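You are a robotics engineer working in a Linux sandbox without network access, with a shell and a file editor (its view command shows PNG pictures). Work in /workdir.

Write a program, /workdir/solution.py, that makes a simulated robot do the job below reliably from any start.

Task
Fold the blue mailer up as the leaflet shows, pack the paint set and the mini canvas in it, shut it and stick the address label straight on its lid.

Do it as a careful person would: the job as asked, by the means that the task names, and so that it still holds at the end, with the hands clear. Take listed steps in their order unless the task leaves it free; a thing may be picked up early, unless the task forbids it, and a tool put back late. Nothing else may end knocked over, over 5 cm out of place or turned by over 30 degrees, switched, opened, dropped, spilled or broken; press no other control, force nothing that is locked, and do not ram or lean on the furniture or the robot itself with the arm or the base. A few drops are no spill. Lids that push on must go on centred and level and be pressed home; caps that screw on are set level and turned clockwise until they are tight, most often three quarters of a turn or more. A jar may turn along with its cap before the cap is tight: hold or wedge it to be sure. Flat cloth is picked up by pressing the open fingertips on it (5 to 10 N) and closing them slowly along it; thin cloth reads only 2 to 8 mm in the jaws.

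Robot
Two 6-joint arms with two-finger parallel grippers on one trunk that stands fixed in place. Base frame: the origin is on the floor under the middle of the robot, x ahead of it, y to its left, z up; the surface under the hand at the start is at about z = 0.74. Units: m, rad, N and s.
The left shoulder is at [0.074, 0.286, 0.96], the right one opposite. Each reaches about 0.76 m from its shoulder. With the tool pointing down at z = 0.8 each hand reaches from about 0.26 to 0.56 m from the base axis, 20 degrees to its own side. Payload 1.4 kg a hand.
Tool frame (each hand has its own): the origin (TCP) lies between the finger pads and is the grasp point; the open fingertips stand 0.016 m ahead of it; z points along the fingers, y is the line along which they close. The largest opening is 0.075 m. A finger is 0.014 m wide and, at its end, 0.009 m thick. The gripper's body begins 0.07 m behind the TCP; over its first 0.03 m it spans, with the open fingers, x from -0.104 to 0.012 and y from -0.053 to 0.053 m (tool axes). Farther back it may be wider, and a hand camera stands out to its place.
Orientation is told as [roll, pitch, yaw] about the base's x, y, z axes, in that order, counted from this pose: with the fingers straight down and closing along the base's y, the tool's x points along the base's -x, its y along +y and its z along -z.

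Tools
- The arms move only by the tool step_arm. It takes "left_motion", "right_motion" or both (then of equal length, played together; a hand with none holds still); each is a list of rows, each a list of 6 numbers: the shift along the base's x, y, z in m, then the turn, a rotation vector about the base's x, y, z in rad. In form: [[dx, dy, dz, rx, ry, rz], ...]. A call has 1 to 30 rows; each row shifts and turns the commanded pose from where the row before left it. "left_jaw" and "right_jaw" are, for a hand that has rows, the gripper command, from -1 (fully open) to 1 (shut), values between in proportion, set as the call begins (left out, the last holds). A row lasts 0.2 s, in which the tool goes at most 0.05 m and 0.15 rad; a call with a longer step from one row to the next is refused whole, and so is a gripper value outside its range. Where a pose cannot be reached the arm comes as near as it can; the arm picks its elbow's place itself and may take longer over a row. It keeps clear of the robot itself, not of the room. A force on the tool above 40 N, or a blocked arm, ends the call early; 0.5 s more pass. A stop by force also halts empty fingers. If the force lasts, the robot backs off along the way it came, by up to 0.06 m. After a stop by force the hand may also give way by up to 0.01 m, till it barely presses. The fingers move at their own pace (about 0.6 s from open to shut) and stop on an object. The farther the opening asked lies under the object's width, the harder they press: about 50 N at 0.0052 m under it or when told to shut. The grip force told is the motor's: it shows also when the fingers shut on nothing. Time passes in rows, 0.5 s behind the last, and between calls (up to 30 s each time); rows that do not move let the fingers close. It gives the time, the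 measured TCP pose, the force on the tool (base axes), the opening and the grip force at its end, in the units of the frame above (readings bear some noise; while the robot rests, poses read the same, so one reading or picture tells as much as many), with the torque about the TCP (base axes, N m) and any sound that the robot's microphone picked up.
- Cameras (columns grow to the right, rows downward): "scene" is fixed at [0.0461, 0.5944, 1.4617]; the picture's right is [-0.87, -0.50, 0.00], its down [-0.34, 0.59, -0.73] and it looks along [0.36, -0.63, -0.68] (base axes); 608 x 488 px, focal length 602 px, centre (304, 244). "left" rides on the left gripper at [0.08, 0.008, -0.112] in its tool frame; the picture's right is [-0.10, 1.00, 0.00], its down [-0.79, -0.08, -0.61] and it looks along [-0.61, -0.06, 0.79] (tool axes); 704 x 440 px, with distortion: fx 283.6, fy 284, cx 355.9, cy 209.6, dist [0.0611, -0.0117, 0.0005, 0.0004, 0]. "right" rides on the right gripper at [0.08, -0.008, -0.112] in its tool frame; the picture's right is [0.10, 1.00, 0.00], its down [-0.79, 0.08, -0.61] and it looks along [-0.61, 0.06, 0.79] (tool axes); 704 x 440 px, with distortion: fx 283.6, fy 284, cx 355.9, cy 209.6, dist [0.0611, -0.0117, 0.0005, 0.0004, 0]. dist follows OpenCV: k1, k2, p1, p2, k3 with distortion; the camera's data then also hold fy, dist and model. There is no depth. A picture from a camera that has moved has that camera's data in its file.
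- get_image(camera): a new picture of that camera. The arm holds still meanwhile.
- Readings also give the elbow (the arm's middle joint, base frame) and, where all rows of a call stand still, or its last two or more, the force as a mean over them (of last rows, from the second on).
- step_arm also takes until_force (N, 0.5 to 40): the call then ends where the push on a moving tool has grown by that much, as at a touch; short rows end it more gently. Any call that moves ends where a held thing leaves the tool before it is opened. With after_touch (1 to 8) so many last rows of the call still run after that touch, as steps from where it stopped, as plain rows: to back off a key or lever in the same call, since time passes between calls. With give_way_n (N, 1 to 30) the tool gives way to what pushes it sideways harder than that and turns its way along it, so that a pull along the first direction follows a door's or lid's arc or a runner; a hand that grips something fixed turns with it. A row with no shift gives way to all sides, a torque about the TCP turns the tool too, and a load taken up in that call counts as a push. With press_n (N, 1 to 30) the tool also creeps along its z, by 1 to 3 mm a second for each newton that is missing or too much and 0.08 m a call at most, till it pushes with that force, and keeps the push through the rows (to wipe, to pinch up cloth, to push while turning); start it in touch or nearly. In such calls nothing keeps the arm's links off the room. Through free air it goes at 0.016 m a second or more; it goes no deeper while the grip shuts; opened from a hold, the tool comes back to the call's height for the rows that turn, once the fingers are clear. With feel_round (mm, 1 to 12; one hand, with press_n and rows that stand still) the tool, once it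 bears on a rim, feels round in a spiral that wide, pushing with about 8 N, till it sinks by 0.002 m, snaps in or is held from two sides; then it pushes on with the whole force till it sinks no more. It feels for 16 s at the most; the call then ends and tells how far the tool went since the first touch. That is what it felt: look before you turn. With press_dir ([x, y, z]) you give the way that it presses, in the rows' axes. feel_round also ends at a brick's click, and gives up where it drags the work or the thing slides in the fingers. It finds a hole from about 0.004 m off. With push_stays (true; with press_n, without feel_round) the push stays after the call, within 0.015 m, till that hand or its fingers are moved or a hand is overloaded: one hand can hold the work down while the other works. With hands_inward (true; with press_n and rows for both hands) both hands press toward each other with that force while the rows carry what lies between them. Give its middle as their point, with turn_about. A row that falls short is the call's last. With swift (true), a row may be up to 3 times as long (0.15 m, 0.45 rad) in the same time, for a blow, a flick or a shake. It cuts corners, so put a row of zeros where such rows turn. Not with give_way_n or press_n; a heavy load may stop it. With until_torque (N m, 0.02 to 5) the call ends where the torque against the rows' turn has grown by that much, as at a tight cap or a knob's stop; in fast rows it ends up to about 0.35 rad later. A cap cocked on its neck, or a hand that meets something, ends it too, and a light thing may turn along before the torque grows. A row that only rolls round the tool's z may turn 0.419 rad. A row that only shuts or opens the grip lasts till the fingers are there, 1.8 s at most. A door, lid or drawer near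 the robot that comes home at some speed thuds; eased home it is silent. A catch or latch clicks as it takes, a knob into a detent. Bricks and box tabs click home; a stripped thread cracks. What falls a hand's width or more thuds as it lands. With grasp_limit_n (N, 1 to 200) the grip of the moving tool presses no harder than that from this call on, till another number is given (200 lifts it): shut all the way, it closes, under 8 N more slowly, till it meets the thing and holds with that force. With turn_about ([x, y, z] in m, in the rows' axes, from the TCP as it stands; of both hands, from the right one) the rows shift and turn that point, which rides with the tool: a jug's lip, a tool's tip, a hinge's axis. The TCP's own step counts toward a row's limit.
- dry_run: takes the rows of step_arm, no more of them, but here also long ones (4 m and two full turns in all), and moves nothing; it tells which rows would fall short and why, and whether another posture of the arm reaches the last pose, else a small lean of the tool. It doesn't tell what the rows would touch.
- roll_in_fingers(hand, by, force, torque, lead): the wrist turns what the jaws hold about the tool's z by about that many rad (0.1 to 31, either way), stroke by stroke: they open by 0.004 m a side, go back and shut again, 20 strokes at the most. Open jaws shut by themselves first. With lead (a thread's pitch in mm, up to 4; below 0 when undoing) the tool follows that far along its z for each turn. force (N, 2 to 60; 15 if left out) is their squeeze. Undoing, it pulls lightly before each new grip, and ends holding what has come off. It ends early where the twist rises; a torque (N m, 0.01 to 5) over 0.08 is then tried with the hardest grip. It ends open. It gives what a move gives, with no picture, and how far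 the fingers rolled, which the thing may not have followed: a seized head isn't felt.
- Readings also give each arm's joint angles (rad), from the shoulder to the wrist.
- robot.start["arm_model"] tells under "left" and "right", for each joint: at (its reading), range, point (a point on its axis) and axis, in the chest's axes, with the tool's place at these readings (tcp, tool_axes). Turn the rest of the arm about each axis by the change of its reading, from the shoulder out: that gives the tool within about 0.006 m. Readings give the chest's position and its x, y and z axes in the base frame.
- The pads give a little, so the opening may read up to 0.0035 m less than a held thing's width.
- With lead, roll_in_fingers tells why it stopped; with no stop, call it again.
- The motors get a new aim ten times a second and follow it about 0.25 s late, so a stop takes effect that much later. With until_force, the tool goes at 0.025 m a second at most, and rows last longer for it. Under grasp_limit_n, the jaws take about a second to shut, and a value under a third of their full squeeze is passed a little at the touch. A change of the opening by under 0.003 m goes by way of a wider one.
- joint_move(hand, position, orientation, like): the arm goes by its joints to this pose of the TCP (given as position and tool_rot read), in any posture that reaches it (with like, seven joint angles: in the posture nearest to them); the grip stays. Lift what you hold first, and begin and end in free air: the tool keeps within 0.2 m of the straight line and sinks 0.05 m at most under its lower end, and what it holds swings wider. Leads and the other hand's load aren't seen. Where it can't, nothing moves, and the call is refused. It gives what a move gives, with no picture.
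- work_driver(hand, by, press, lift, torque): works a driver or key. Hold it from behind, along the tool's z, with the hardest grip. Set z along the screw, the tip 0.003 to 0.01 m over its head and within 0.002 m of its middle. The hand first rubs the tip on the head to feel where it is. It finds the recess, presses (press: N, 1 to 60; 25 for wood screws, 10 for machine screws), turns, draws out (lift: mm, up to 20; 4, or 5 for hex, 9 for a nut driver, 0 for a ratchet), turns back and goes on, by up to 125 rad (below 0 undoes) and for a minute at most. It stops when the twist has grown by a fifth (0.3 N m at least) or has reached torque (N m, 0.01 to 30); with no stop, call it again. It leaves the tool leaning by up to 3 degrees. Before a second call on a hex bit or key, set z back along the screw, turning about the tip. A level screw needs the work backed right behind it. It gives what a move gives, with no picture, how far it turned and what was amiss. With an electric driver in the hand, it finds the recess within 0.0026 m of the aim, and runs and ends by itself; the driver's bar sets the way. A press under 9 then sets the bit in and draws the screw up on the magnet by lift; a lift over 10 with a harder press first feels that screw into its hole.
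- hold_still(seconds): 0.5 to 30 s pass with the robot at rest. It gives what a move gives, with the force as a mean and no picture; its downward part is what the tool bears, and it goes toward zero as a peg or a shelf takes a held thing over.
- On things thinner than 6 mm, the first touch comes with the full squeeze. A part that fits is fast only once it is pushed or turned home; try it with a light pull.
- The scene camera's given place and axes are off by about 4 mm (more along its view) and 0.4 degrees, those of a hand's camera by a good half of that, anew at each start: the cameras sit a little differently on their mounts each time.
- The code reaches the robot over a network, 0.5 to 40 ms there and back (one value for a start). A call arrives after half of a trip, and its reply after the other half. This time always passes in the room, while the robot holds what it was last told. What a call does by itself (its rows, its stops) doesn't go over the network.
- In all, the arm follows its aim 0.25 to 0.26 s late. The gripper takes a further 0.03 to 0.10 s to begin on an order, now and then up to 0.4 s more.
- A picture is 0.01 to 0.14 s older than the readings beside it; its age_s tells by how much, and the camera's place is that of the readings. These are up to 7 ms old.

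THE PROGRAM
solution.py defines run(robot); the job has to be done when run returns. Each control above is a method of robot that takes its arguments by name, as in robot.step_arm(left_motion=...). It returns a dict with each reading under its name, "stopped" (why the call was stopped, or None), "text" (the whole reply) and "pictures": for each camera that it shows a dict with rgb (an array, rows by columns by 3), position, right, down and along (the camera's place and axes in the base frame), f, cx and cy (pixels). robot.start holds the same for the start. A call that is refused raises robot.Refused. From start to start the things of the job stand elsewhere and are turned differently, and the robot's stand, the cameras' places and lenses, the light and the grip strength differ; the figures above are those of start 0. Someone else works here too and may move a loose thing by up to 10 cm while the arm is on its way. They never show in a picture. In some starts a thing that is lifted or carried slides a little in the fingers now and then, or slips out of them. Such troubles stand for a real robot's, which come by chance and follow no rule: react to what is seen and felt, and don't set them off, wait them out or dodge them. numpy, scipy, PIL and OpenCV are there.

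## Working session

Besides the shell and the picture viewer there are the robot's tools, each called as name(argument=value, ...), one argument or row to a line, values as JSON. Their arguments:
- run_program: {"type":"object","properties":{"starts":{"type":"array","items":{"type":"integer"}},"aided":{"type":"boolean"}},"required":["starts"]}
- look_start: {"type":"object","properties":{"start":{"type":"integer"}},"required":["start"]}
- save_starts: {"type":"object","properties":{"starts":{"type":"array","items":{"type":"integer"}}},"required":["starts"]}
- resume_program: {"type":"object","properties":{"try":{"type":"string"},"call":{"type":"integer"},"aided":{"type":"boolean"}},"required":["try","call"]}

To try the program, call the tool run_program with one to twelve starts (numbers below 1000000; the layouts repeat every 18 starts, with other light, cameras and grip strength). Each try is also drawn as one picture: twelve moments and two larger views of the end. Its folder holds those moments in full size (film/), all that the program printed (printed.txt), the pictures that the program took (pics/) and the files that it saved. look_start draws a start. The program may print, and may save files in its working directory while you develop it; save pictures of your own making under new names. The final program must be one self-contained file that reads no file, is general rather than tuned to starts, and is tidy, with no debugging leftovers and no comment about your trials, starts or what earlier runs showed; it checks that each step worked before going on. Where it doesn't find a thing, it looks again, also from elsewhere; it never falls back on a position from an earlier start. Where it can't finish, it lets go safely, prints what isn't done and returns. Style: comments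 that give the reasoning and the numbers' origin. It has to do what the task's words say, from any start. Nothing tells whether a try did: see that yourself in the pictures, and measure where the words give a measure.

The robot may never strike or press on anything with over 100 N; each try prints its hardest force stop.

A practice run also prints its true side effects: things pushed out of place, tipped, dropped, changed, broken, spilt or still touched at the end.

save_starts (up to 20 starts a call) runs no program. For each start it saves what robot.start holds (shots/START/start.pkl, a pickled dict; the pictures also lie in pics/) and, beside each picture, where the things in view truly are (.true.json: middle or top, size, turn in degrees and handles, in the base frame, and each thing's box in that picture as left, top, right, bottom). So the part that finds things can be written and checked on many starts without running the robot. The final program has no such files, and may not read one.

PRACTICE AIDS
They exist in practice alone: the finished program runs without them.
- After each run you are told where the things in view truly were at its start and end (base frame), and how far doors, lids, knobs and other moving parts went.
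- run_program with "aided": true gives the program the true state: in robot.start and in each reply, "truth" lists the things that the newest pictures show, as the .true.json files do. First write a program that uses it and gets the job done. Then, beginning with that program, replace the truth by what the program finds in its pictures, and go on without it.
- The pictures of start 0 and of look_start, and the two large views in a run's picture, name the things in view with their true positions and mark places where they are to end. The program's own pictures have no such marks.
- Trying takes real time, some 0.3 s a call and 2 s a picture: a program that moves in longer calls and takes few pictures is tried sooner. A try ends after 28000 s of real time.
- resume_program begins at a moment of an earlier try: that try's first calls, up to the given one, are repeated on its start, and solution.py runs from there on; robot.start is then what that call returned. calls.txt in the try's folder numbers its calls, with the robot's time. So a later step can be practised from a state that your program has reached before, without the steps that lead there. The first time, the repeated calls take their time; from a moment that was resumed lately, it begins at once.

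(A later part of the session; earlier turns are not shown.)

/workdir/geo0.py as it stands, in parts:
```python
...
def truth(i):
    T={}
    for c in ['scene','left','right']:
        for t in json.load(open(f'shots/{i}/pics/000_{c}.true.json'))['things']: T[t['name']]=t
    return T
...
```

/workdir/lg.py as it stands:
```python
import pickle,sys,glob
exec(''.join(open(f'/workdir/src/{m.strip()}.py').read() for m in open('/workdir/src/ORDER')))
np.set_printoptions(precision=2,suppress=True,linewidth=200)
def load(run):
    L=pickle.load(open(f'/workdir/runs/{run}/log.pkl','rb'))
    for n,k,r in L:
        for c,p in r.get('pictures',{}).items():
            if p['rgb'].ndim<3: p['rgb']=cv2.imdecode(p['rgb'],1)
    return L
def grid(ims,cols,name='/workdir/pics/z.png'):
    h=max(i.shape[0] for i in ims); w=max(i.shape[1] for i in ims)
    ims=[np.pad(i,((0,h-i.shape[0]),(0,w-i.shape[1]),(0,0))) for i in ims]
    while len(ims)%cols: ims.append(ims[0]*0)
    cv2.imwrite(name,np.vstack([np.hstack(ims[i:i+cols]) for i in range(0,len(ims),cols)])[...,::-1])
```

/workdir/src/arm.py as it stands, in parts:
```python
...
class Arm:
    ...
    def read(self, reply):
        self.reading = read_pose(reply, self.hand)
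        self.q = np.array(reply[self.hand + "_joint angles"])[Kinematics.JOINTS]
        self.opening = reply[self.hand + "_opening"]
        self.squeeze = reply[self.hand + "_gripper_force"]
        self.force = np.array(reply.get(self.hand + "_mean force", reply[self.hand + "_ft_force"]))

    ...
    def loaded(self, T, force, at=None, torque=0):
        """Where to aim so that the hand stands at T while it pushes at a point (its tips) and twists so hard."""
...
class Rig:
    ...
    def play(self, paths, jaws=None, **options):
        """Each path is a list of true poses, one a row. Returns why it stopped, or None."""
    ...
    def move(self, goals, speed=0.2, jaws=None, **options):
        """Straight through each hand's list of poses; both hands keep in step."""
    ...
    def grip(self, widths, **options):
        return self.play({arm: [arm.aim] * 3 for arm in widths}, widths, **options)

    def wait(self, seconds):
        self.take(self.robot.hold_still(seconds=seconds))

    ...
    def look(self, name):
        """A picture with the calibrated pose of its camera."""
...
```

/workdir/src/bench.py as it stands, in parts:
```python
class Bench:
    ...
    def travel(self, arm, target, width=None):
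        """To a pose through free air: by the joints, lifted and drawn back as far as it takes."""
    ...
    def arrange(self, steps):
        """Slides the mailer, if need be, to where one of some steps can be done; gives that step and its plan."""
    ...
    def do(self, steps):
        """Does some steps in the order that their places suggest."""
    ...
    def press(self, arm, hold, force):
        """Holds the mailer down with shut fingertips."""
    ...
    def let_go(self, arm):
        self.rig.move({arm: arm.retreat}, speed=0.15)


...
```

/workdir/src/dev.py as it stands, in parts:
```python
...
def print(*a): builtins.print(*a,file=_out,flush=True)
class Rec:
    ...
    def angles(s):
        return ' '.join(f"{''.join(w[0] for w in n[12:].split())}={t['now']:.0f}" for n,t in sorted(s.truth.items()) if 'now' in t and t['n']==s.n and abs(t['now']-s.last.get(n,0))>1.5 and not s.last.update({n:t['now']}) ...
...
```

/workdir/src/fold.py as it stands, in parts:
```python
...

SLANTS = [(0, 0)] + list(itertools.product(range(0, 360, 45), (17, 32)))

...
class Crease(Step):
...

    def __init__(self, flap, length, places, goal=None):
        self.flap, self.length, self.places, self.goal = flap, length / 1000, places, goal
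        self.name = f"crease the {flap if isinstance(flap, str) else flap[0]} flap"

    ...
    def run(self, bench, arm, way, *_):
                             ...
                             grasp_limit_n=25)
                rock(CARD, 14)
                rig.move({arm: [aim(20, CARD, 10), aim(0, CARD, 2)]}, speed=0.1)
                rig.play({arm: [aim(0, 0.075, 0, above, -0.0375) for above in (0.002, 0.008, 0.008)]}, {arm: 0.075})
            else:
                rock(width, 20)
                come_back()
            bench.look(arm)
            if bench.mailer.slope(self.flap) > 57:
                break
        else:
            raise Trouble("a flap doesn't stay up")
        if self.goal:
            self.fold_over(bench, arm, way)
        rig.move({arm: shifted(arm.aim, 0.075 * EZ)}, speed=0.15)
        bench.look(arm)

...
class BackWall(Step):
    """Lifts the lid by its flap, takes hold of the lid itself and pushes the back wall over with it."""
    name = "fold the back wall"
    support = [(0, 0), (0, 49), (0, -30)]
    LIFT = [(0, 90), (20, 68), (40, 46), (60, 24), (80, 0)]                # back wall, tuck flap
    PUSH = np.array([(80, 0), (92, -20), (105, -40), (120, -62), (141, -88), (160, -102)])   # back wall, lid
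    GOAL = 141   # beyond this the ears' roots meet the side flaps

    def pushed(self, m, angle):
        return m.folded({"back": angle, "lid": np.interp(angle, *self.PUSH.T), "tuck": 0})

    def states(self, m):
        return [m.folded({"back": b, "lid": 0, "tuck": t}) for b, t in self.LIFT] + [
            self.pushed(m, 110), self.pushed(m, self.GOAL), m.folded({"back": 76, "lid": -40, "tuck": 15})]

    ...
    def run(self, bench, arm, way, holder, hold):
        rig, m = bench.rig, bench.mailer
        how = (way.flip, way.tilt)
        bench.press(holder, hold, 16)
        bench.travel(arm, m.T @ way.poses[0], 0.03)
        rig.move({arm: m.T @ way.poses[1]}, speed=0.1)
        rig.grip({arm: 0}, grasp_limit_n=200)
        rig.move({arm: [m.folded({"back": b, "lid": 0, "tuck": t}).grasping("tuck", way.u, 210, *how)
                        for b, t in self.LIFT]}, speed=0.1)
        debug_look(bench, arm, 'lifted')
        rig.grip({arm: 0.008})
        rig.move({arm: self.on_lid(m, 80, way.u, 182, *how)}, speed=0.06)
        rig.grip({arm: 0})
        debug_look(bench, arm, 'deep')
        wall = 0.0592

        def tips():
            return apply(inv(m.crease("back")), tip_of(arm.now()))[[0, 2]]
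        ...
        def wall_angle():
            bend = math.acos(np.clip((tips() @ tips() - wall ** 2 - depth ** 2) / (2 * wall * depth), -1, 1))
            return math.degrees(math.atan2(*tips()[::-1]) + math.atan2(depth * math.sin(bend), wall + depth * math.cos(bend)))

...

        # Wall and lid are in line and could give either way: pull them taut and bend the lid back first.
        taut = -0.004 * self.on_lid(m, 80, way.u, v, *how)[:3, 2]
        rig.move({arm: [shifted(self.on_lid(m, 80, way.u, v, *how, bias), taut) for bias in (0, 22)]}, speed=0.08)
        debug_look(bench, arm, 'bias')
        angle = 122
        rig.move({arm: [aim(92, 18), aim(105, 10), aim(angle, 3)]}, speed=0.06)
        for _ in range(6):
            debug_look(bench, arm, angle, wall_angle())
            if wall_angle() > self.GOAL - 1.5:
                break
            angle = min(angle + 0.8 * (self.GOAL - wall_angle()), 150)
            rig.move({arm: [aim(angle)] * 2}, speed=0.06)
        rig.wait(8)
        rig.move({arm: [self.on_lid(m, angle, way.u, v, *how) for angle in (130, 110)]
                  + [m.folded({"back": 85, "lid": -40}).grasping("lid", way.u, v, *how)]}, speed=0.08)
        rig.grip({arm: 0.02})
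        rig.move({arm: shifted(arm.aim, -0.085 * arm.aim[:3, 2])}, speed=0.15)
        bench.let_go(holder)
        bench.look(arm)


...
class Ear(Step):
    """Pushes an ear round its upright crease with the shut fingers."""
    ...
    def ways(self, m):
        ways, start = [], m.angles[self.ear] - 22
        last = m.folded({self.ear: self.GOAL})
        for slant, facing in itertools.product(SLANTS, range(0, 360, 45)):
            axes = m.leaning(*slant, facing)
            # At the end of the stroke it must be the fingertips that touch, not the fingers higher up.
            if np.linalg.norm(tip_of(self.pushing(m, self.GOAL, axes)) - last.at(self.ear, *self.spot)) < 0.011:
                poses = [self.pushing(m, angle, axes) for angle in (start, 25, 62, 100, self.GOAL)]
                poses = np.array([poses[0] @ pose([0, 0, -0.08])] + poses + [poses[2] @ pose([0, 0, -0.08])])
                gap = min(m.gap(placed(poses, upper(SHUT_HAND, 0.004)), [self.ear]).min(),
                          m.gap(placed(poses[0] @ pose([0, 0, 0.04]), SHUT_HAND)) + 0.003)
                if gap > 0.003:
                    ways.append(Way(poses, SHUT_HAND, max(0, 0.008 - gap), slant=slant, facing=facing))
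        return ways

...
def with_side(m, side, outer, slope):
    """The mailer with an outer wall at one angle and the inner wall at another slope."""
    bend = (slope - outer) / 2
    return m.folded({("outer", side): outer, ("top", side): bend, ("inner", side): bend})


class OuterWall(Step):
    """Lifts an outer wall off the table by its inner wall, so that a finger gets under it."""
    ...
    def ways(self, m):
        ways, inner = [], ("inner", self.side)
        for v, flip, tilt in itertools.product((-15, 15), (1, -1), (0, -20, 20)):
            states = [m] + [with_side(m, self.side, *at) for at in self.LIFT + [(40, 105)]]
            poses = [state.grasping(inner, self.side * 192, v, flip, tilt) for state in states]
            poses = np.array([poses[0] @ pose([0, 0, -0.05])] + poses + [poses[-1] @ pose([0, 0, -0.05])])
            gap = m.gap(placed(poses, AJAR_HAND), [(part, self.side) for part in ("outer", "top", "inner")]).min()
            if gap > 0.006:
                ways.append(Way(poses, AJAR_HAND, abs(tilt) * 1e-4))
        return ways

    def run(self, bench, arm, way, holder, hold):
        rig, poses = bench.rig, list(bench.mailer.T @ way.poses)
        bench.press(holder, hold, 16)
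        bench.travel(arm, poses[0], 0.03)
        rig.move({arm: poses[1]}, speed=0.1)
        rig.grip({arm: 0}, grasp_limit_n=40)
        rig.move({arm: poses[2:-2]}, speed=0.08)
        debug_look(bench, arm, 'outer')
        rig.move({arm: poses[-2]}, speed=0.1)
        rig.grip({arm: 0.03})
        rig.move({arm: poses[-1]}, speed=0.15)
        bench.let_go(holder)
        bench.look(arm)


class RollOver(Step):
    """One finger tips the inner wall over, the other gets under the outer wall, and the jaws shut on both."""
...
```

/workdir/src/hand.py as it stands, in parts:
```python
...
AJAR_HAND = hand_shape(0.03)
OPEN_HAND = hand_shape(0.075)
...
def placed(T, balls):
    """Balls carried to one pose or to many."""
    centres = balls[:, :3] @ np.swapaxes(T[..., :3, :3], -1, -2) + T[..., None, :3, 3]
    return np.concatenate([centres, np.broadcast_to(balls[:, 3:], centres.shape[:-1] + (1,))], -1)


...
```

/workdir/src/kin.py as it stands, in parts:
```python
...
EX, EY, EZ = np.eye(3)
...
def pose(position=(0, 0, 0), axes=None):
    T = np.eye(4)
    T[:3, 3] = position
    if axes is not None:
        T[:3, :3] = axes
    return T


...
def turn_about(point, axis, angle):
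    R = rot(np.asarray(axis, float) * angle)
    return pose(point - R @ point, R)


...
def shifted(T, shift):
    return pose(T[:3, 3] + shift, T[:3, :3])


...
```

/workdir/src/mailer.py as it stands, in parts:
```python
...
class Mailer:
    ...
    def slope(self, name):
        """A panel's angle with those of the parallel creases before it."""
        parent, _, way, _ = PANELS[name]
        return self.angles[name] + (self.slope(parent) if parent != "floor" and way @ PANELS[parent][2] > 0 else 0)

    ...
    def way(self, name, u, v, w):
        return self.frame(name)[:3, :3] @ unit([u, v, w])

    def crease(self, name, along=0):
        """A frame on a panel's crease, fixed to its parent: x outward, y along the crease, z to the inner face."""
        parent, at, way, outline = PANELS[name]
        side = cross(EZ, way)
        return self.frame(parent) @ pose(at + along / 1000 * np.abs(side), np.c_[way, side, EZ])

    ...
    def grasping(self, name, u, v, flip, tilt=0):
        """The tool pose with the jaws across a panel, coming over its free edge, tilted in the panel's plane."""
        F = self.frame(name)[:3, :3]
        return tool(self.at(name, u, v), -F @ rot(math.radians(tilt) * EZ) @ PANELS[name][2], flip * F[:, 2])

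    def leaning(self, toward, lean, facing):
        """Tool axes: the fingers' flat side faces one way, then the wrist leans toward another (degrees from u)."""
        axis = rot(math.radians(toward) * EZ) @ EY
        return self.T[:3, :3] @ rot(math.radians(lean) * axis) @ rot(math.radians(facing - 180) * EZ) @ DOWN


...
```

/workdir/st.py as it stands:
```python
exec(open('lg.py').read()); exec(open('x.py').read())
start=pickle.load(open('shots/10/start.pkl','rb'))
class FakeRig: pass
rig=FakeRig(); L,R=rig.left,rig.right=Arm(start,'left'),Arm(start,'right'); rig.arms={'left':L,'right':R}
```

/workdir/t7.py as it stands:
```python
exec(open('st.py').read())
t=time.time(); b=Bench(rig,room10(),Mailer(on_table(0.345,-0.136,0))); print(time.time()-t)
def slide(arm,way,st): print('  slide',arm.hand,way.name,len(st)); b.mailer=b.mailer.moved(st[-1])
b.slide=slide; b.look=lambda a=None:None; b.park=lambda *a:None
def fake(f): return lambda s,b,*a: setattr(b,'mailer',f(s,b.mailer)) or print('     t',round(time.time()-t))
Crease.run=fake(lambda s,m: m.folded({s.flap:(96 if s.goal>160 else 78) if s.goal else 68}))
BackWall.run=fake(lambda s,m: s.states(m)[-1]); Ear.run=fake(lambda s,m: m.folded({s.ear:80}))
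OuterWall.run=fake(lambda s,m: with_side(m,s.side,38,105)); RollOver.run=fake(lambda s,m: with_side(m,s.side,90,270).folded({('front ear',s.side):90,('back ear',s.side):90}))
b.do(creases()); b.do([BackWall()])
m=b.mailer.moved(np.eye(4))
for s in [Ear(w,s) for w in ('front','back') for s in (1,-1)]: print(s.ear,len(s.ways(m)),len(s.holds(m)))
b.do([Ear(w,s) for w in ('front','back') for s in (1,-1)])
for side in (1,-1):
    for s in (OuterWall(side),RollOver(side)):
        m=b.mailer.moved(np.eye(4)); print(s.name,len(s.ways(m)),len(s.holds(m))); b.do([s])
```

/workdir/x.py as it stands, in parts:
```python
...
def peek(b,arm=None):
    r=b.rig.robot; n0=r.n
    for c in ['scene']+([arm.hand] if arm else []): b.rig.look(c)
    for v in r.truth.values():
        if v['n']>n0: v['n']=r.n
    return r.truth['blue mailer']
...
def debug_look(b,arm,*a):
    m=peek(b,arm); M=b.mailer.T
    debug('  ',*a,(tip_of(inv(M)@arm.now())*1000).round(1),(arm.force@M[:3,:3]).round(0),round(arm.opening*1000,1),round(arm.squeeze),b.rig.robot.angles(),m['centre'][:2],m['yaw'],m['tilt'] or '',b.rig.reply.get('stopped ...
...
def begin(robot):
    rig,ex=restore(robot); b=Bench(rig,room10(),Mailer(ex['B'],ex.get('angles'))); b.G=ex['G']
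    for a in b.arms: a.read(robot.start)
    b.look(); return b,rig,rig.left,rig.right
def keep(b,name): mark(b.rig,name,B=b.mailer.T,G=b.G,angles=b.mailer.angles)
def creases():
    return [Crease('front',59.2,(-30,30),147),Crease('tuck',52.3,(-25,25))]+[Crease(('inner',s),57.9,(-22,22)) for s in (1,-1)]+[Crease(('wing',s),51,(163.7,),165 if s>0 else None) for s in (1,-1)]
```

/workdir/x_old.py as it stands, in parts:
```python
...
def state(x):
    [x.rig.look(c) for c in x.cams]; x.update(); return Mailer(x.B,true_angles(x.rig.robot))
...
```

```bash
cd /workdir; python3 - <<'E'
p='src/fold.py'; s=open(p).read()
s=s.replace("(120, -62), (141, -88), (160, -102)]","(120, -68), (138, -98), (160, -115)]").replace("GOAL = 141 ","GOAL = 138 ").replace('"lid": -40, "tuck": 15','"lid": -48, "tuck": 15').replace('{"back": 85, "lid": -40}','{"back": 85, "lid": -48}')
s=s.replace("m.angles[self.ear] - 22","m.angles[self.ear] - 16")
s=s.replace("""        for slant, facing in itertools.product(SLANTS, range(0, 360, 45)):
            axes = m.leaning(*slant, facing)
            # At""","""        for slant, facing in itertools.product(SLANTS, range(0, 360, 30)):
            axes = m.leaning(*slant, facing)
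            # At""")
s=s.replace("SLANTS = [(0, 0)] + list(itertools.product(range(0, 360, 45), (17, 32)))","SLANTS = [(0, 0)] + list(itertools.product(range(0, 360, 30), (12, 24, 35)))")
s=s.replace("slant=slant, facing=facing))\n        return ways","slant=slant, facing=facing))\n        return sorted(ways, key=lambda way: way.cost + 1e-4 * way.slant[1])[:24]")
s=s.replace("def __init__(self, flap, length, places, goal=None):\n        self.flap, self.length, self.places, self.goal = flap, length / 1000, places, goal",
"def __init__(self, flap, length, places, goal=None, enough=57):\n        self.flap, self.length, self.places, self.goal, self.enough = flap, length / 1000, places, goal, enough")
s=s.replace("slope(self.flap) > 57:","slope(self.flap) > self.enough:")
s=s.replace("""            states = [m] + [with_side(m, self.side, *at) for at in self.LIFT + [(40, 105)]]
            poses = [state.grasping(inner, self.side * 192, v, flip, tilt) for state in states]
            poses = np.array([poses[0] @ pose([0, 0, -0.05])] + poses + [poses[-1] @ pose([0, 0, -0.05])])
            gap = m.gap(placed(poses, AJAR_HAND), [(part, self.side) for part in ("outer", "top", "inner")]).min()
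""","""            states = [with_side(m, self.side, *at) for at in [(0, 65)] + self.LIFT + [(40, 90)]]
            poses = [state.grasping(inner, self.side * 188, v, flip, tilt) for state in states]
            poses = np.array([poses[0] @ pose([0, 0, -0.05])] + poses + [poses[-1] @ pose([0, 0, -0.05])])
            own = [(part, self.side) for part in ("outer", "top", "inner")]
            gap = min(m.gap(placed(poses, AJAR_HAND), own).min(), m.gap(placed(poses[:2], OPEN_HAND), own).min())
""")
s=s.replace("""        bench.travel(arm, poses[0], 0.03)
        rig.move({arm: poses[1]}, speed=0.1)
        rig.grip({arm: 0}, grasp_limit_n=40)
""","""        bench.travel(arm, poses[0], 0.075)
        rig.move({arm: poses[1]}, speed=0.1)
        rig.play({arm: [arm.aim] * 8}, {arm: 0}, grasp_limit_n=40)
        debug_look(bench, arm, 'gripped')
""")
open(p,'w').write(s)
p='x.py'; s=open(p).read()
s=s.replace("57.9,(-22,22))","57.9,(-22,22),enough=29)").replace("165 if s>0 else None","162")
open(p,'w').write(s)
p='t7.py'; s=open(p).read()
s=s.replace("if s.goal else 68","if s.goal else s.enough+7").replace("38,105","38,85")
open(p,'w').write(s)
E
python3 t7.py | sed 's/np.float64//g'
```

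```text
4.319623708724976
-- crease the front flap right {'cost': 0.0, 'along': 30, 'flip': -1} None
     t 4
-- crease the wing flap left {'cost': 0.0, 'along': 163.7, 'flip': 1} None
     t 5
-- crease the tuck flap right {'cost': 0.0, 'along': -25, 'flip': 1} None
     t 5
station [ 0.34 -0.11] -68 [   25.5     23.36 -1000.  ] 34.828
  slide right front 10
-- crease the inner flap right {'cost': 0.0, 'along': 22, 'flip': -1} None
     t 6
-- crease the inner flap right {'cost': 0.0, 'along': 22, 'flip': 1} None
     t 6
station [ 0.33 -0.11] -150 [23.23] 36.414
  slide right front 12
-- crease the wing flap right {'cost': 0.0, 'along': 163.7, 'flip': -1} None
     t 8
-- fold the back wall right {'cost': 0.002, 'u': 25, 'flip': 1, 'tilt': -20} (('floor', 0, -14), (-143.13010235415598, 25.0), 180)
     t 9
('front ear', 1) 24 32
('front ear', -1) 24 32
('back ear', 1) 14 32
('back ear', -1) 14 32
-- turn a front ear in left {'cost': 0, 'slant': (270, 12), 'facing': 300} ((('outer', 1), 118, 0), (50, 14), 45)
     t 17
station [ 0.39 -0.08] -120 [21.62 26.51 24.33] 31.293
  slide right front 5
-- turn a back ear in right {'cost': (0.0014871092617227107), 'slant': (330, 35), 'facing': 240} ((('outer', -1), -118, 0), (0, 0), 0)
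     t 31
-- turn a back ear in left {'cost': (0.0036693259289747593), 'slant': (270, 12), 'facing': 0} ((('outer', 1), 118, 0), (0, 0), 225)
     t 33
station [ 0.39 -0.09] -113 [24.37] 26.414
  slide right front 2
-- turn a front ear in right {'cost': (0.0004125020122157791), 'slant': (0, 12), 'facing': 210} ((('outer', -1), -118, 0), (0, 0), 0)
     t 39
raise a side wall 10 28
-- raise a side wall right {'cost': 0.0} ((('outer', -1), -118, 0), (230, 14), 0)
     t 39
roll a side wall over 2 28
station [ 0.37 -0.14] 112 [23.17] 45.196
  slide right front 19
-- roll a side wall over left {'cost': (0.0008835048596409992), 'v': 0, 'flip': 1} ((('outer', -1), -118, 0), (0, 0), 0)
     t 42
raise a side wall 10 6Traceback (most recent call last):
  File "/workdir/t7.py", line 15, in <module>
    m=b.mailer.moved(np.eye(4)); print(s.name,len(s.ways(m)),len(s.holds(m))); b.do([s])
                                                                               ~~~~^^^^^
  File "<string>", line 1176, in do
  File "<string>", line 1163, in arrange
Trouble: there is no room to raise a side wall
```

```bash
cd /workdir; cat > e37.py <<'E'
def main(robot):
    b,rig,L,R=begin(robot)
    b.do(creases()); keep(b,'b')
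    b.do([BackWall()]); keep(b,'c')
    b.do([Ear(w,s) for w in ('front','back') for s in (1,-1)]); keep(b,'d')
    b.do([OuterWall(1)]); keep(b,'e')
    b.do([RollOver(1)]); keep(b,'f')
E
./b e37 036_start10 a; cat > o <<'E'
#!/bin/bash
n=$(ls runs|tail -1|cut -c1-3); for d in runs/${1:-$n}_*; do echo "## $d"; sed 's/np.float64//g; s/\(\.[0-9][0-9][0-9]\)[0-9]\{5,\}/\1/g; s/  */ /g' $d/out.txt | grep -v '^ *[~^]*$'; done
E
```

```text
resume 036_start10 69
```

resume_program(
  try="036_start10",
  call=69,
  aided=true,
)

```text
start 10: the program ran to its end; ended at 652 s after 426 calls; force stops 0; side effects: post mailer right inner is still touched; picture: runs/058_start10/film.png
truly, at the start (base frame, m): blue mailer middle [0.41, -0.138, 0.742], turned -11.0 degrees; paint set middle [0.496, -0.4, 0.749], turned 36.0 degrees; blue mailer inside top [0.411, -0.134, 0.743], turned -11.0 degrees; mini canvas middle [0.255, -0.41, 0.748], turned 147.0 degrees; address label middle [0.353, 0.245, 0.815], turned -90.0 degrees; blue mailer left back ear middle [0.32, -0.042, 0.742], turned to -0.0 degrees (shut 90.0, open 0.0); blue mailer left front ear middle [0.291, -0.193, 0.742], turned to -0.0 degrees (shut 90.0, open 0.0); blue mailer left lid wing middle [0.343, 0.033, 0.742], turned to -0.0 degrees (shut 90.0, open 0.0); blue mailer left wall top middle [0.262, -0.109, 0.742], turned to -0.0 degrees (shut 90.0, open 0.0); blue mailer left inner wall middle [0.23, -0.103, 0.742], turned to -0.0 degrees (shut 90.0, open 0.0); blue mailer left outer wall middle [0.294, -0.116, 0.742], turned to -0.0 degrees (shut 90.0, open 0.0); blue mailer front wall middle [0.395, -0.215, 0.742], turned to -0.0 degrees (shut 90.0, open 0.0); blue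 mailer back wall middle [0.425, -0.061, 0.742], turned to -0.0 degrees (shut 90.0, open 0.0); blue mailer lid middle [0.44, 0.014, 0.742], turned to -0.0 degrees (shut 90.0, open 0.0); blue mailer tuck flap middle [0.454, 0.086, 0.742], turned to 0.0 degrees (shut 90.0, open 0.0); blue mailer right front ear middle [0.499, -0.234, 0.742], turned to -0.0 degrees (shut 90.0, open 0.0)
truly, at the end (base frame, m): blue mailer middle [0.363, -0.177, 0.742], turned 105.0 degrees; paint set middle [0.496, -0.4, 0.749], turned 36.0 degrees; blue mailer inside top [0.359, -0.178, 0.743], turned 105.0 degrees; mini canvas middle [0.255, -0.41, 0.748], turned 147.0 degrees; address label middle [0.353, 0.245, 0.815], turned -90.0 degrees; blue mailer right inner wall middle [0.34, -0.091, 0.809], turned to 76.8 degrees (shut 90.0, open 0.0); blue mailer right wall top middle [0.333, -0.065, 0.797], turned to 24.3 degrees (shut 90.0, open 0.0); blue mailer right outer wall middle [0.337, -0.078, 0.768], turned to 62.5 degrees (shut 90.0, open 0.0); blue mailer right front ear middle [0.376, -0.081, 0.774], turned to 78.7 degrees (shut 90.0, open 0.0); blue mailer right back ear middle [0.303, -0.101, 0.775], turned to 79.6 degrees (shut 90.0, open 0.0); blue mailer left front ear middle [0.424, -0.256, 0.774], turned to 68.9 degrees (shut 90.0, open 0.0); blue mailer left back ear middle [0.349, -0.273, 0.775], turned to 78.1 degrees (shut 90.0, open 0.0); blue mailer right lid wing middle [0.243, -0.131, 0.835], turned to 95.3 degrees (shut 90.0, open 0.0); blue mailer left lid wing middle [0.281, -0.275, 0.835], turned to 96.3 degrees (shut 90.0, open 0.0); blue mailer front wall middle [0.419, -0.162, 0.769], turned to 73.2 degrees (shut 90.0, open 0.0); blue mailer back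 wall middle [0.306, -0.192, 0.769], turned to 70.6 degrees (shut 90.0, open 0.0)
truly, parts that move: blue mailer left back ear turns from 90 (shut) to 0 (open) degrees: -0 at the start, -4.6 to 136.2 on the way, 78.1 at the end; blue mailer left front ear turns from 90 (shut) to 0 (open) degrees: -0 at the start, -0.1 to 120.5 on the way, 68.9 at the end; blue mailer left lid wing turns from 90 (shut) to 0 (open) degrees: -0 at the start, -0 to 162 on the way, 96.3 at the end; blue mailer left wall top turns from 90 (shut) to 0 (open) degrees: -0 at the start, -0.2 to 3.5 on the way, 0.9 at the end; blue mailer left inner wall turns from 90 (shut) to 0 (open) degrees: -0 at the start, -0.2 to 68.6 on the way, 30 at the end; blue mailer left outer wall turns from 90 (shut) to 0 (open) degrees: -0 at the start, -1.7 to 0.8 on the way, -0 at the end; blue mailer front wall turns from 90 (shut) to 0 (open) degrees: -0 at the start, -0 to 133.1 on the way, 73.2 at the end; blue mailer back wall turns from 90 (shut) to 0 (open) degrees: -0 at the start, -0.2 to 137 on the way, 70.6 at the end
```

```bash
cd /workdir; ./o
```

```text
## runs/058_start10
 look [0.345, -0.136] -1.0 
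-- crease the front flap right {'cost': 0.0, 'along': 30, 'flip': -1} None
 look fw=20 [0.344, -0.138] 0.0 
 look fw=31 [0.344, -0.138] -1.0 
 look fw=66 [0.344, -0.139] -1.0 
 look fw=79 [0.343, -0.137] -1.0 
-- crease the wing flap left {'cost': 0.0, 'along': 163.7, 'flip': 1} None
 look rlw=24 [0.345, -0.137] -2.0 
 look rlw=36 [0.345, -0.137] -1.0 
 look rlw=69 [0.347, -0.138] -1.0 
 look rlw=96 [0.348, -0.138] -1.0 
-- crease the tuck flap right {'cost': 0.0, 'along': -25, 'flip': 1} None
 look tf=22 [0.348, -0.136] -1.0 
 look tf=34 [0.349, -0.138] -1.0 
 look tf=46 [0.349, -0.139] -1.0 
 look tf=66 [0.35, -0.142] -1.0 
 look [0.35, -0.142] -1.0 
station [ 0.34 -0.17] -68 [ 28. 28. -1000.] 35.146
 look [0.334, -0.172] -68.0 
-- crease the inner flap right {'cost': 0.0, 'along': 22, 'flip': -1} None
 look riw=18 [0.335, -0.176] -68.0 
 look riw=32 [0.335, -0.177] -68.0 
 look [0.335, -0.177] -68.0 
-- crease the inner flap right {'cost': 0.0, 'along': 22, 'flip': 1} None
 look liw=18 [0.335, -0.177] -68.0 
 look liw=31 [0.336, -0.178] -68.0 
 look [0.336, -0.178] -68.0 
station [ 0.35 -0.13] -158 [27.37] 38.56
 look [0.349, -0.133] -158.0 
-- crease the wing flap right {'cost': 0.0, 'along': 163.7, 'flip': -1} None
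 look llw=24 [0.341, -0.134] -158.0 
 look llw=38 [0.343, -0.134] -158.0 
 look llw=67 [0.336, -0.136] -158.0 
 look llw=97 [0.331, -0.136] -158.0 
== mark b 326
-- fold the back wall right {'cost': 0.002, 'u': 25, 'flip': 1, 'tilt': -20} (('floor', -25, -14), (-123.690, 18.027), 180)
 lifted [ 26.3 92.7 159. ] [4. 5. 4.] 2.2 58 bw=67 l=11 tf=7 [0.333, -0.137] -157.0 
 deep [ 22.9 78.8 133.3] [1. 3. 6.] 2.3 36 bw=72 tf=1 [0.333, -0.137] -157.0 
 bias [ 24.2 91.9 130.5] [ 1. 1. -1.] 2.3 36 bw=76 l=-8 tf=-2 [0.333, -0.137] -157.0 
 122 126.004 [ 25.8 63.1 108.7] [-2. 2. 2.] 2.3 37 bw=126 l=-76 [0.333, -0.137] -158.0 
 131.596 136.44 [25.8 60.8 96.3] [1. 2. 3.] 2.3 36 bw=136 lbe=-3 l=-91 rbe=-3 [0.333, -0.137] -158.0 
 132.844 137.527 [26. 60.7 94.8] [-0. 2. 5.] 2.3 36 lbe=-5 l=-93 rbe=-5 [0.333, -0.137] -158.0 
 look bw=76 lbe=-1 l=-46 tf=19 [0.333, -0.137] -157.0 
== mark c 360
station [ 0.37 -0.13] -112 [26.6 28. 26.6 27.32] 31.828
 look rbe=-1 [0.363, -0.14] -113.0 
-- turn a front ear in left {'cost': 0, 'slant': (0, 0), 'facing': 330} ((('outer', 1), 118, 0), (0, 0), 0)
 ear [-78.2 -29.3 16. ] [-1. 2. 0.] 0.2 9 bw=74 fw=81 lfe=120 low=-2 [0.364, -0.142] -113.0 1 
 look fw=77 lfe=69 [0.364, -0.142] -113.0 
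-- turn a front ear in right {'cost': (0.000), 'slant': (60, 12), 'facing': 210} ((('outer', -1), -118, 0), (180, 14), 0)
 ear [ 72.5 -27.4 15.9] [ 3. -0. 0.] 0.0 45 fw=74 low=-0 rfe=130 [0.364, -0.142] -113.0 
 look rfe=74 [0.364, -0.142] -113.0 
-- turn a back ear in right {'cost': (0.000), 'slant': (330, 24), 'facing': 210} ((('outer', -1), -118, 0), (180, 14), 0)
 ear [73.8 28.3 15.5] [ 3. -3. 1.] 0.0 44 rbe=138 [0.364, -0.142] -113.0 
 look rbe=80 [0.364, -0.142] -113.0 
-- turn a back ear in left {'cost': (0.000), 'slant': (210, 24), 'facing': 330} ((('outer', 1), 118, 0), (0, 0), 225)
 ear [-72.6 28.6 14.5] [-3. -7. 1.] 0.2 10 lbe=136 [0.364, -0.142] -113.0 1 
 look lbe=78 [0.364, -0.142] -113.0 
== mark d 425
-- raise a side wall right {'cost': 0.0} ((('outer', -1), -118, 0), (180, 14), 0)
 gripped [168.6 14.7 36. ] [ 1. -0. 1.] 1.8 36 riw=55 row=2 rwt=8 [0.364, -0.142] -113.0 
 outer [89.2 13.6 98.4] [ 5. -1. 0.] 1.8 36 rbe=83 rfe=83 riw=38 row=74 rwt=4 [0.363, -0.142] -114.0 1 
 look rbe=80 riw=33 row=33 rwt=1 [0.364, -0.142] -113.0 
== mark e 442
station [ 0.37 -0.17] 105 [26.94] 44.828
 look bw=71 fw=77 l=-48 rfe=74 [0.363, -0.177] 105.0 
-- roll a side wall over left {'cost': 0, 'v': 0, 'flip': 1} ((('outer', -1), -118, 0), (0, 0), 0)
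 45 [194.4 1.8 41.6] [3. 1. 3.] 45.5 0 [0.363, -0.177] 105.0 
 45 [141.8 1. 61.5] [4. 1. 1.] 45.5 0 rfe=76 riw=46 row=55 rwt=5 [0.363, -0.177] 105.0 
 45 [111.2 1.1 42.7] [6. 1. 5.] 45.4 0 rfe=81 riw=102 row=63 rwt=12 [0.363, -0.177] 105.0 
 44 [88.6 0.8 53.5] [5. 2. 1.] 44.7 0 rbe=82 rfe=83 riw=94 row=72 rwt=8 [0.363, -0.177] 105.0 
 50 [70.1 0.9 51.7] [7. 2. 3.] 50.8 2 fw=73 rbe=88 rfe=88 riw=91 row=86 [0.363, -0.177] 105.0 
 45 [68.8 1. 43.1] [5. 3. 2.] 43.9 0 rbe=89 riw=104 row=90 [0.363, -0.177] 105.0 
 37 [72.7 1.1 34.7] [8. 4. 4.] 34.3 1 riw=124 rwt=10 [0.363, -0.177] 105.0 
 26 [75. 1.4 32.4] [-1. -0. 3.] 28.9 1 rfe=90 riw=130 rwt=14 [0.363, -0.177] 105.0 stopped in row 2 (left hand): the held thing left the tool; the commanded pose is now the measured one 
 10 [79.3 1.2 28.2] [5. 2. 8.] 18.4 18 riw=126 rwt=35 [0.363, -0.177] 105.0 
 squeezed [81.4 1.4 26.5] [-2. -1. 7.] 13.9 11 riw=123 rwt=47 [0.363, -0.177] 105.0 
 down [82.4 1.6 24.3] [-2. -4. 14.] 11.0 11 rwt=52 [0.363, -0.177] 105.0 
 open [80.7 1.2 16.7] [1. 0. 4.] 30.3 0 riw=120 rwt=42 [0.363, -0.177] 105.0 
 look rbe=80 rfe=79 riw=77 row=62 rwt=24 [0.363, -0.177] 105.0 
== mark f 495
```

```bash
cd /workdir; cat > pv.py <<'E'
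exec(open('lg.py').read())
# pv.py run idx... : pictures counted from the end (negative) 
L=load(sys.argv[1]); P=[(r['n'],c,p['rgb']) for n,k,r in L[1:] for c,p in r.get('pictures',{}).items()]
ims=[P[int(i)][2] for i in sys.argv[2:]]; print([P[int(i)][:2] for i in sys.argv[2:]]); grid(ims,2)
E
python3 pv.py 058_start10 -8 -7 -2 -1
```

```text
[(484, 'scene'), (485, 'left'), (494, 'scene'), (495, 'left')]
```

View /workdir/pics/z.png

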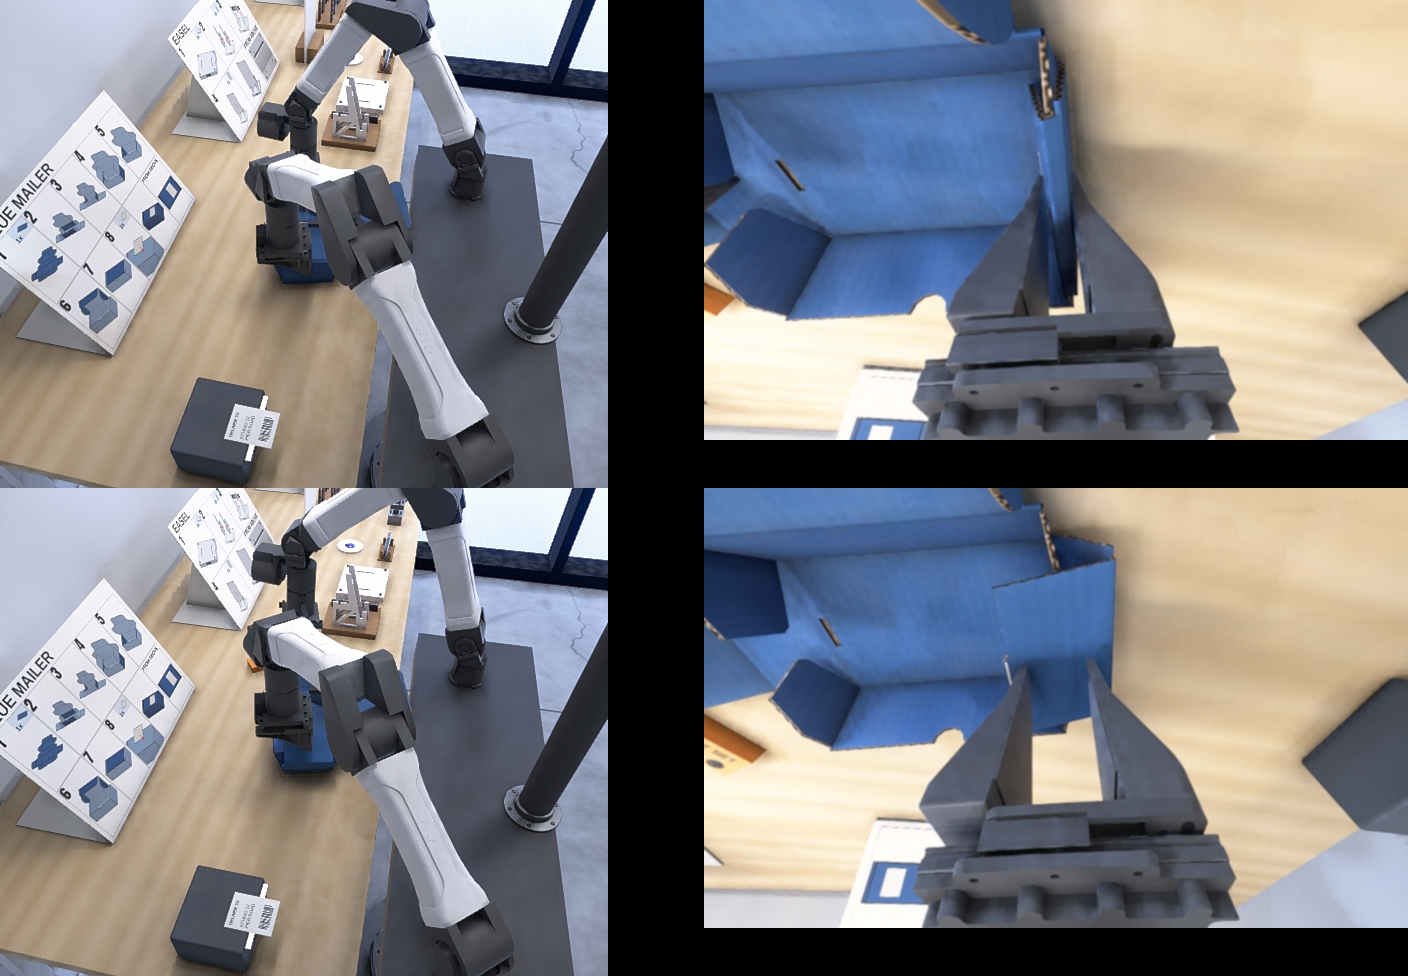

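```bash
cd /workdir; cat > e39.py <<'E'
def main(robot):
    b,rig,L,R=begin(robot); self=RollOver(1)
    step,(arm,way,holder,hold)=b.arrange([self]); m=b.mailer
    self.REACH=46
    stroke = self.stroke(m, way.v, way.flip)
    b.press(holder, hold, 16); b.travel(arm, m.T @ way.poses[0], stroke[0][1])
    for T, width in stroke: rig.move({arm: T}, speed=0.08, jaws={arm: width}, grasp_limit_n=25)
    debug_look(b,arm,'end'); rig.move({arm:T}); keep(b,'g')
    for F in (15,25,40,200):
        rig.play({arm:[T]*6},{arm:0},grasp_limit_n=F); debug_look(b,arm,F)
    for F in (10,20,30):
        rig.move({arm:[arm.loaded(T,-F*EZ)]*3},speed=0.02); debug_look(b,arm,'down',F)
    rig.wait(10); debug_look(b,arm,'w')
    rig.move({arm:T}); rig.grip({arm:0.03}); debug_look(b,arm,'open')
    rig.move({arm: m.T @ way.poses[-1]}, speed=0.1); b.let_go(holder); b.look(arm)
E
./b e39 058_start10 f
```

```text
resume 058_start10 495
```

resume_program(
  try="058_start10",
  call=495,
  aided=true,
)

```text
start 10: the program ran to its end; ended at 757 s after 60 calls; force stops 2, the hardest at 40 N; side effects: none; picture: runs/059_start10/film.png
truly, at the start (base frame, m): blue mailer middle [0.41, -0.138, 0.742], turned -11.0 degrees; paint set middle [0.496, -0.4, 0.749], turned 36.0 degrees; blue mailer inside top [0.411, -0.134, 0.743], turned -11.0 degrees; mini canvas middle [0.255, -0.41, 0.748], turned 147.0 degrees; address label middle [0.353, 0.245, 0.815], turned -90.0 degrees; blue mailer left back ear middle [0.32, -0.042, 0.742], turned to -0.0 degrees (shut 90.0, open 0.0); blue mailer left front ear middle [0.291, -0.193, 0.742], turned to -0.0 degrees (shut 90.0, open 0.0); blue mailer left lid wing middle [0.343, 0.033, 0.742], turned to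 -0.0 degrees (shut 90.0, open 0.0); blue mailer left wall top middle [0.262, -0.109, 0.742], turned to -0.0 degrees (shut 90.0, open 0.0); blue mailer left inner wall middle [0.23, -0.103, 0.742], turned to -0.0 degrees (shut 90.0, open 0.0); blue mailer left outer wall middle [0.294, -0.116, 0.742], turned to -0.0 degrees (shut 90.0, open 0.0); blue mailer front wall middle [0.395, -0.215, 0.742], turned to -0.0 degrees (shut 90.0, open 0.0); blue mailer back wall middle [0.425, -0.061, 0.742], turned to -0.0 degrees (shut 90.0, open 0.0); blue mailer lid middle [0.44, 0.014, 0.742], turned to -0.0 degrees (shut 90.0, open 0.0); blue mailer tuck flap middle [0.454, 0.086, 0.742], turned to 0.0 degrees (shut 90.0, open 0.0); blue mailer right front ear middle [0.499, -0.234, 0.742], turned to -0.0 degrees (shut 90.0, open 0.0)
truly, at the end (base frame, m): blue mailer middle [0.303, -0.136, 0.768], turned -159.0 degrees; paint set middle [0.496, -0.4, 0.749], turned 36.0 degrees; blue mailer inside top [0.304, -0.14, 0.767], turned -159.0 degrees; mini canvas middle [0.242, -0.422, 0.748], turned 148.0 degrees; address label middle [0.353, 0.245, 0.815], turned -90.0 degrees; blue mailer back wall middle [0.327, -0.199, 0.755], turned to 58.9 degrees (shut 90.0, open 0.0); blue mailer lid middle [0.354, -0.267, 0.76], turned to -37.7 degrees (shut 90.0, open 0.0); blue mailer left back ear middle [0.426, -0.159, 0.755], turned to 0.2 degrees (shut 90.0, open 0.0); blue mailer left lid wing middle [0.445, -0.233, 0.766], turned to 16.3 degrees (shut 90.0, open 0.0); blue mailer front wall middle [0.29, -0.104, 0.822], turned to 72.6 degrees (shut 90.0, open 0.0); blue mailer left outer wall middle [0.413, -0.093, 0.768], turned to 0.3 degrees (shut 90.0, open 0.0);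 blue mailer left front ear middle [0.389, -0.066, 0.821], turned to 1.1 degrees (shut 90.0, open 0.0); blue mailer right lid wing middle [0.281, -0.3, 0.78], turned to 82.8 degrees (shut 90.0, open 0.0); blue mailer left wall top middle [0.443, -0.081, 0.768], turned to 0.5 degrees (shut 90.0, open 0.0); blue mailer right back ear middle [0.228, -0.237, 0.755], turned to 0.4 degrees (shut 90.0, open 0.0); blue mailer tuck flap middle [0.38, -0.334, 0.746], turned to 0.9 degrees (shut 90.0, open 0.0)
truly, parts that move: blue mailer left back ear turns from 90 (shut) to 0 (open) degrees: -0 at the start, -0 to 0.4 on the way, 0.2 at the end; blue mailer left front ear turns from 90 (shut) to 0 (open) degrees: -0 at the start, -0.1 to 2 on the way, 1.1 at the end; blue mailer left lid wing turns from 90 (shut) to 0 (open) degrees: -0 at the start, -0 to 54.4 on the way, 16.3 at the end; blue mailer left wall top turns from 90 (shut) to 0 (open) degrees: -0 at the start, -0.1 to 1.2 on the way, 0.5 at the end; blue mailer left inner wall turns from 90 (shut) to 0 (open) degrees: -0 at the start, -0.2 to 0.1 on the way, -0.1 at the end; blue mailer left outer wall turns from 90 (shut) to 0 (open) degrees: -0 at the start, -0.1 to 1.8 on the way, 0.3 at the end; blue mailer front wall turns from 90 (shut) to 0 (open) degrees: -0 at the start, -0 to 133.6 on the way, 72.6 at the end; blue mailer back wall turns from 90 (shut) to 0 (open) degrees: -0 at the start, -0.1 to 128.9 on the way, 58.9 at the end
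EXC
```

```bash
cd /workdir; ./o
```

```text
## runs/059_start10
anchor left [ 0.34 -5.13 -7.48]
anchor right [ 59.89 -194.11 124.4 ]
 look bw=59 fw=76 llw=16 l=-39 rfe=2 [0.297, -0.156] -156.0 29 
station [ 0.33 -0.15] -73 [26.6] 71.084
 look fw=73 rlw=83 [0.303, -0.136] -159.0 32 
station [ 0.31 -0.1 ] -69 [23.77] 55.931
 look [0.303, -0.136] -159.0 32 
station [ 0.31 -0.09] -69 [26.6] 56.345
 look [0.303, -0.136] -159.0 32 
station [ 0.31 -0.1 ] -69 [23.77] 55.931
 look [0.303, -0.136] -159.0 32 
station [ 0.31 -0.1 ] -69 [23.77] 55.931
 look [0.303, -0.136] -159.0 32 
station [ 0.32 -0.09] -69 [22.86] 56.027
 look [0.303, -0.136] -159.0 32 
station [ 0.32 -0.09] -69 [22.86] 56.027
 look [0.303, -0.136] -159.0 32 
station [ 0.29 -0.04] -61 [24.13] 56.906
 look [0.303, -0.136] -159.0 32 
Traceback (most recent call last):
 File "solution.py", line 1656, in run
 try: main(rec)
 File "solution.py", line 1700, in main
 step,(arm,way,holder,hold)=b.arrange([self]); m=b.mailer
 File "solution.py", line 1170, in arrange
 raise Trouble("the mailer can't be brought into place to " + steps[0].name)
<run_path>.Trouble: the mailer can't be brought into place to roll a side wall over
```

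```bash
cd /workdir; python3 - <<'E'
import re
p='src/fold.py'; s=open(p).read()
for t in ("'lifted'","'deep'","'bias'","angle, wall_angle()","'ear'","'gripped'","'outer'"):
    s=re.sub(r" *debug_look\(bench, arm, "+re.escape(t)+r"\)\n","",s)
open(p,'w').write(s)
p='x.py'; s=open(p).read()
s=s.replace("""    for c in ['scene']+([arm.hand] if arm else []): b.rig.look(c)
""","""    for c in ([arm.hand] if arm else [])+['scene']:
        b.rig.look(c)
        if arm and r.truth['blue mailer']['n']==r.n: break
""")
open(p,'w').write(s)
E
cat > e39.py <<'E'
def roll(b,side,variant):
    rig=b.rig; self=RollOver(side)
    step,(arm,way,holder,hold)=b.arrange([self]); m=b.mailer; print('variant',variant,arm.hand,way.v,way.flip)
    self.REACH=46
    stroke = self.stroke(m, way.v, way.flip)
    b.press(holder, hold, 16); b.travel(arm, m.T @ way.poses[0], stroke[0][1])
    for T, width in stroke[:-1]: rig.move({arm: T}, speed=0.08, jaws={arm: width}, grasp_limit_n=25)
    T=stroke[-1][0]; rig.move({arm:T}); debug_look(b,arm,'end'); rig.move({arm:T})
    if variant==0:
        for F in (15,25,40,200):
            rig.play({arm:[T]*6},{arm:0},grasp_limit_n=F); debug_look(b,arm,F)
        for F in (10,20,30):
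            rig.move({arm:[arm.loaded(T,-F*EZ)]*3},speed=0.02); debug_look(b,arm,'down',F)
        rig.wait(10); debug_look(b,arm,'w')
    else:
        T=shifted(T,0.012*EZ); rig.move({arm:T}); rig.play({arm:[T]*6},{arm:0},grasp_limit_n=25); debug_look(b,arm,'sq')
        for k in range(1,5):
            rig.move({arm:[arm.loaded(shifted(T,-0.004*k*EZ),-25*EZ)]*3},speed=0.02); debug_look(b,arm,'down',k)
        T=shifted(T,-0.012*EZ); C=m.crease(('outer',side))
        for a in (8,-8,12,-12):
            rig.move({arm:arm.loaded(turn_about(C[:3,3],C[:3,1],np.radians(a))@T,-25*EZ)},speed=0.05,jaws={arm:0},grasp_limit_n=40); debug_look(b,arm,'rock',a)
    rig.move({arm:T}); rig.grip({arm:0.03}); debug_look(b,arm,'open')
    rig.move({arm: m.T @ way.poses[-1]}, speed=0.1); b.let_go(holder); b.look(arm)
    return b.mailer.slope(('inner',side))>250
def main(robot):
    b,rig,L,R=begin(robot)
    b.do(creases()); keep(b,'b')
    b.do([BackWall()]); keep(b,'c')
    b.do([Ear(w,s) for w in ('front','back') for s in (1,-1)]); keep(b,'d')
    b.do([OuterWall(1)]); keep(b,'e')
    roll(b,1,0) or roll(b,1,1); keep(b,'f')
E
./b e39 036_start10 a
```

```text
resume 036_start10 69
```

resume_program(
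  try="036_start10",
  call=69,
  aided=true,
)

```text
start 10: the program ran to its end; ended at 660 s after 344 calls; force stops 4, the hardest at 46 N; side effects: post mailer left dust is still touched; picture: runs/060_start10/film.png
truly, at the start (base frame, m): blue mailer middle [0.41, -0.138, 0.742], turned -11.0 degrees; paint set middle [0.496, -0.4, 0.749], turned 36.0 degrees; blue mailer inside top [0.411, -0.134, 0.743], turned -11.0 degrees; mini canvas middle [0.255, -0.41, 0.748], turned 147.0 degrees; address label middle [0.353, 0.245, 0.815], turned -90.0 degrees; blue mailer left back ear middle [0.32, -0.042, 0.742], turned to -0.0 degrees (shut 90.0, open 0.0); blue mailer left front ear middle [0.291, -0.193, 0.742], turned to -0.0 degrees (shut 90.0, open 0.0); blue mailer left lid wing middle [0.343, 0.033, 0.742], turned to -0.0 degrees (shut 90.0, open 0.0); blue mailer left wall top middle [0.262, -0.109, 0.742], turned to -0.0 degrees (shut 90.0, open 0.0); blue mailer left inner wall middle [0.23, -0.103, 0.742], turned to -0.0 degrees (shut 90.0, open 0.0); blue mailer left outer wall middle [0.294, -0.116, 0.742], turned to -0.0 degrees (shut 90.0, open 0.0); blue mailer front wall middle [0.395, -0.215, 0.742], turned to -0.0 degrees (shut 90.0, open 0.0); blue mailer back wall middle [0.425, -0.061, 0.742], turned to -0.0 degrees (shut 90.0, open 0.0); blue mailer lid middle [0.44, 0.014, 0.742], turned to -0.0 degrees (shut 90.0, open 0.0); blue mailer tuck flap middle [0.454, 0.086, 0.742], turned to 0.0 degrees (shut 90.0, open 0.0); blue mailer right front ear middle [0.499, -0.234, 0.742], turned to -0.0 degrees (shut 90.0, open 0.0)
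truly, at the end (base frame, m): blue mailer middle [0.339, -0.055, 0.742], turned 89.0 degrees; paint set middle [0.496, -0.4, 0.749], turned 36.0 degrees; blue mailer inside top [0.335, -0.055, 0.743], turned 89.0 degrees; mini canvas middle [0.255, -0.41, 0.748], turned 147.0 degrees; address label middle [0.353, 0.245, 0.815], turned -90.0 degrees; blue mailer left front ear middle [0.399, -0.163, 0.767], turned to 1.3 degrees (shut 90.0, open 0.0); blue mailer front wall middle [0.402, -0.056, 0.768], turned to 60.3 degrees (shut 90.0, open 0.0); blue mailer left outer wall middle [0.337, -0.173, 0.742], turned to 0.1 degrees (shut 90.0, open 0.0); blue mailer left wall top middle [0.336, -0.206, 0.742], turned to 0.5 degrees (shut 90.0, open 0.0); blue mailer left inner wall middle [0.336, -0.234, 0.757], turned to 31.6 degrees (shut 90.0, open 0.0); blue mailer left back ear middle [0.266, -0.161, 0.758], turned to 0.1 degrees (shut 90.0, open 0.0); blue mailer right front ear middle [0.4, 0.05, 0.768], turned to 7.9 degrees (shut 90.0, open 0.0); blue mailer back wall middle [0.266, -0.054, 0.759], turned to 36.6 degrees (shut 90.0, open 0.0); blue mailer right outer wall middle [0.341, 0.063, 0.742], turned to 0.1 degrees (shut 90.0, open 0.0); blue mailer left lid wing middle [0.192, -0.128, 0.795], turned to 95.2 degrees (shut 90.0, open 0.0); blue mailer right wall top middle [0.341, 0.095, 0.742], turned to 0.5 degrees (shut 90.0, open 0.0)
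truly, parts that move: blue mailer left back ear turns from 90 (shut) to 0 (open) degrees: -0 at the start, -0.8 to 1.4 on the way, 0.1 at the end; blue mailer left front ear turns from 90 (shut) to 0 (open) degrees: -0 at the start, -1.5 to 2.9 on the way, 1.3 at the end; blue mailer left lid wing turns from 90 (shut) to 0 (open) degrees: -0 at the start, -0 to 162.5 on the way, 95.2 at the end; blue mailer left wall top turns from 90 (shut) to 0 (open) degrees: -0 at the start, -0.1 to 4.2 on the way, 0.5 at the end; blue mailer left inner wall turns from 90 (shut) to 0 (open) degrees: -0 at the start, -0.8 to 72.2 on the way, 31.6 at the end; blue mailer left outer wall turns from 90 (shut) to 0 (open) degrees: -0 at the start, -0.2 to 0.5 on the way, 0.1 at the end; blue mailer front wall turns from 90 (shut) to 0 (open) degrees: -0 at the start, -0 to 131.9 on the way, 60.3 at the end; blue mailer back wall turns from 90 (shut) to 0 (open) degrees: -0 at the start, -0.1 to 134.6 on the way, 36.6 at the end
EXC
```

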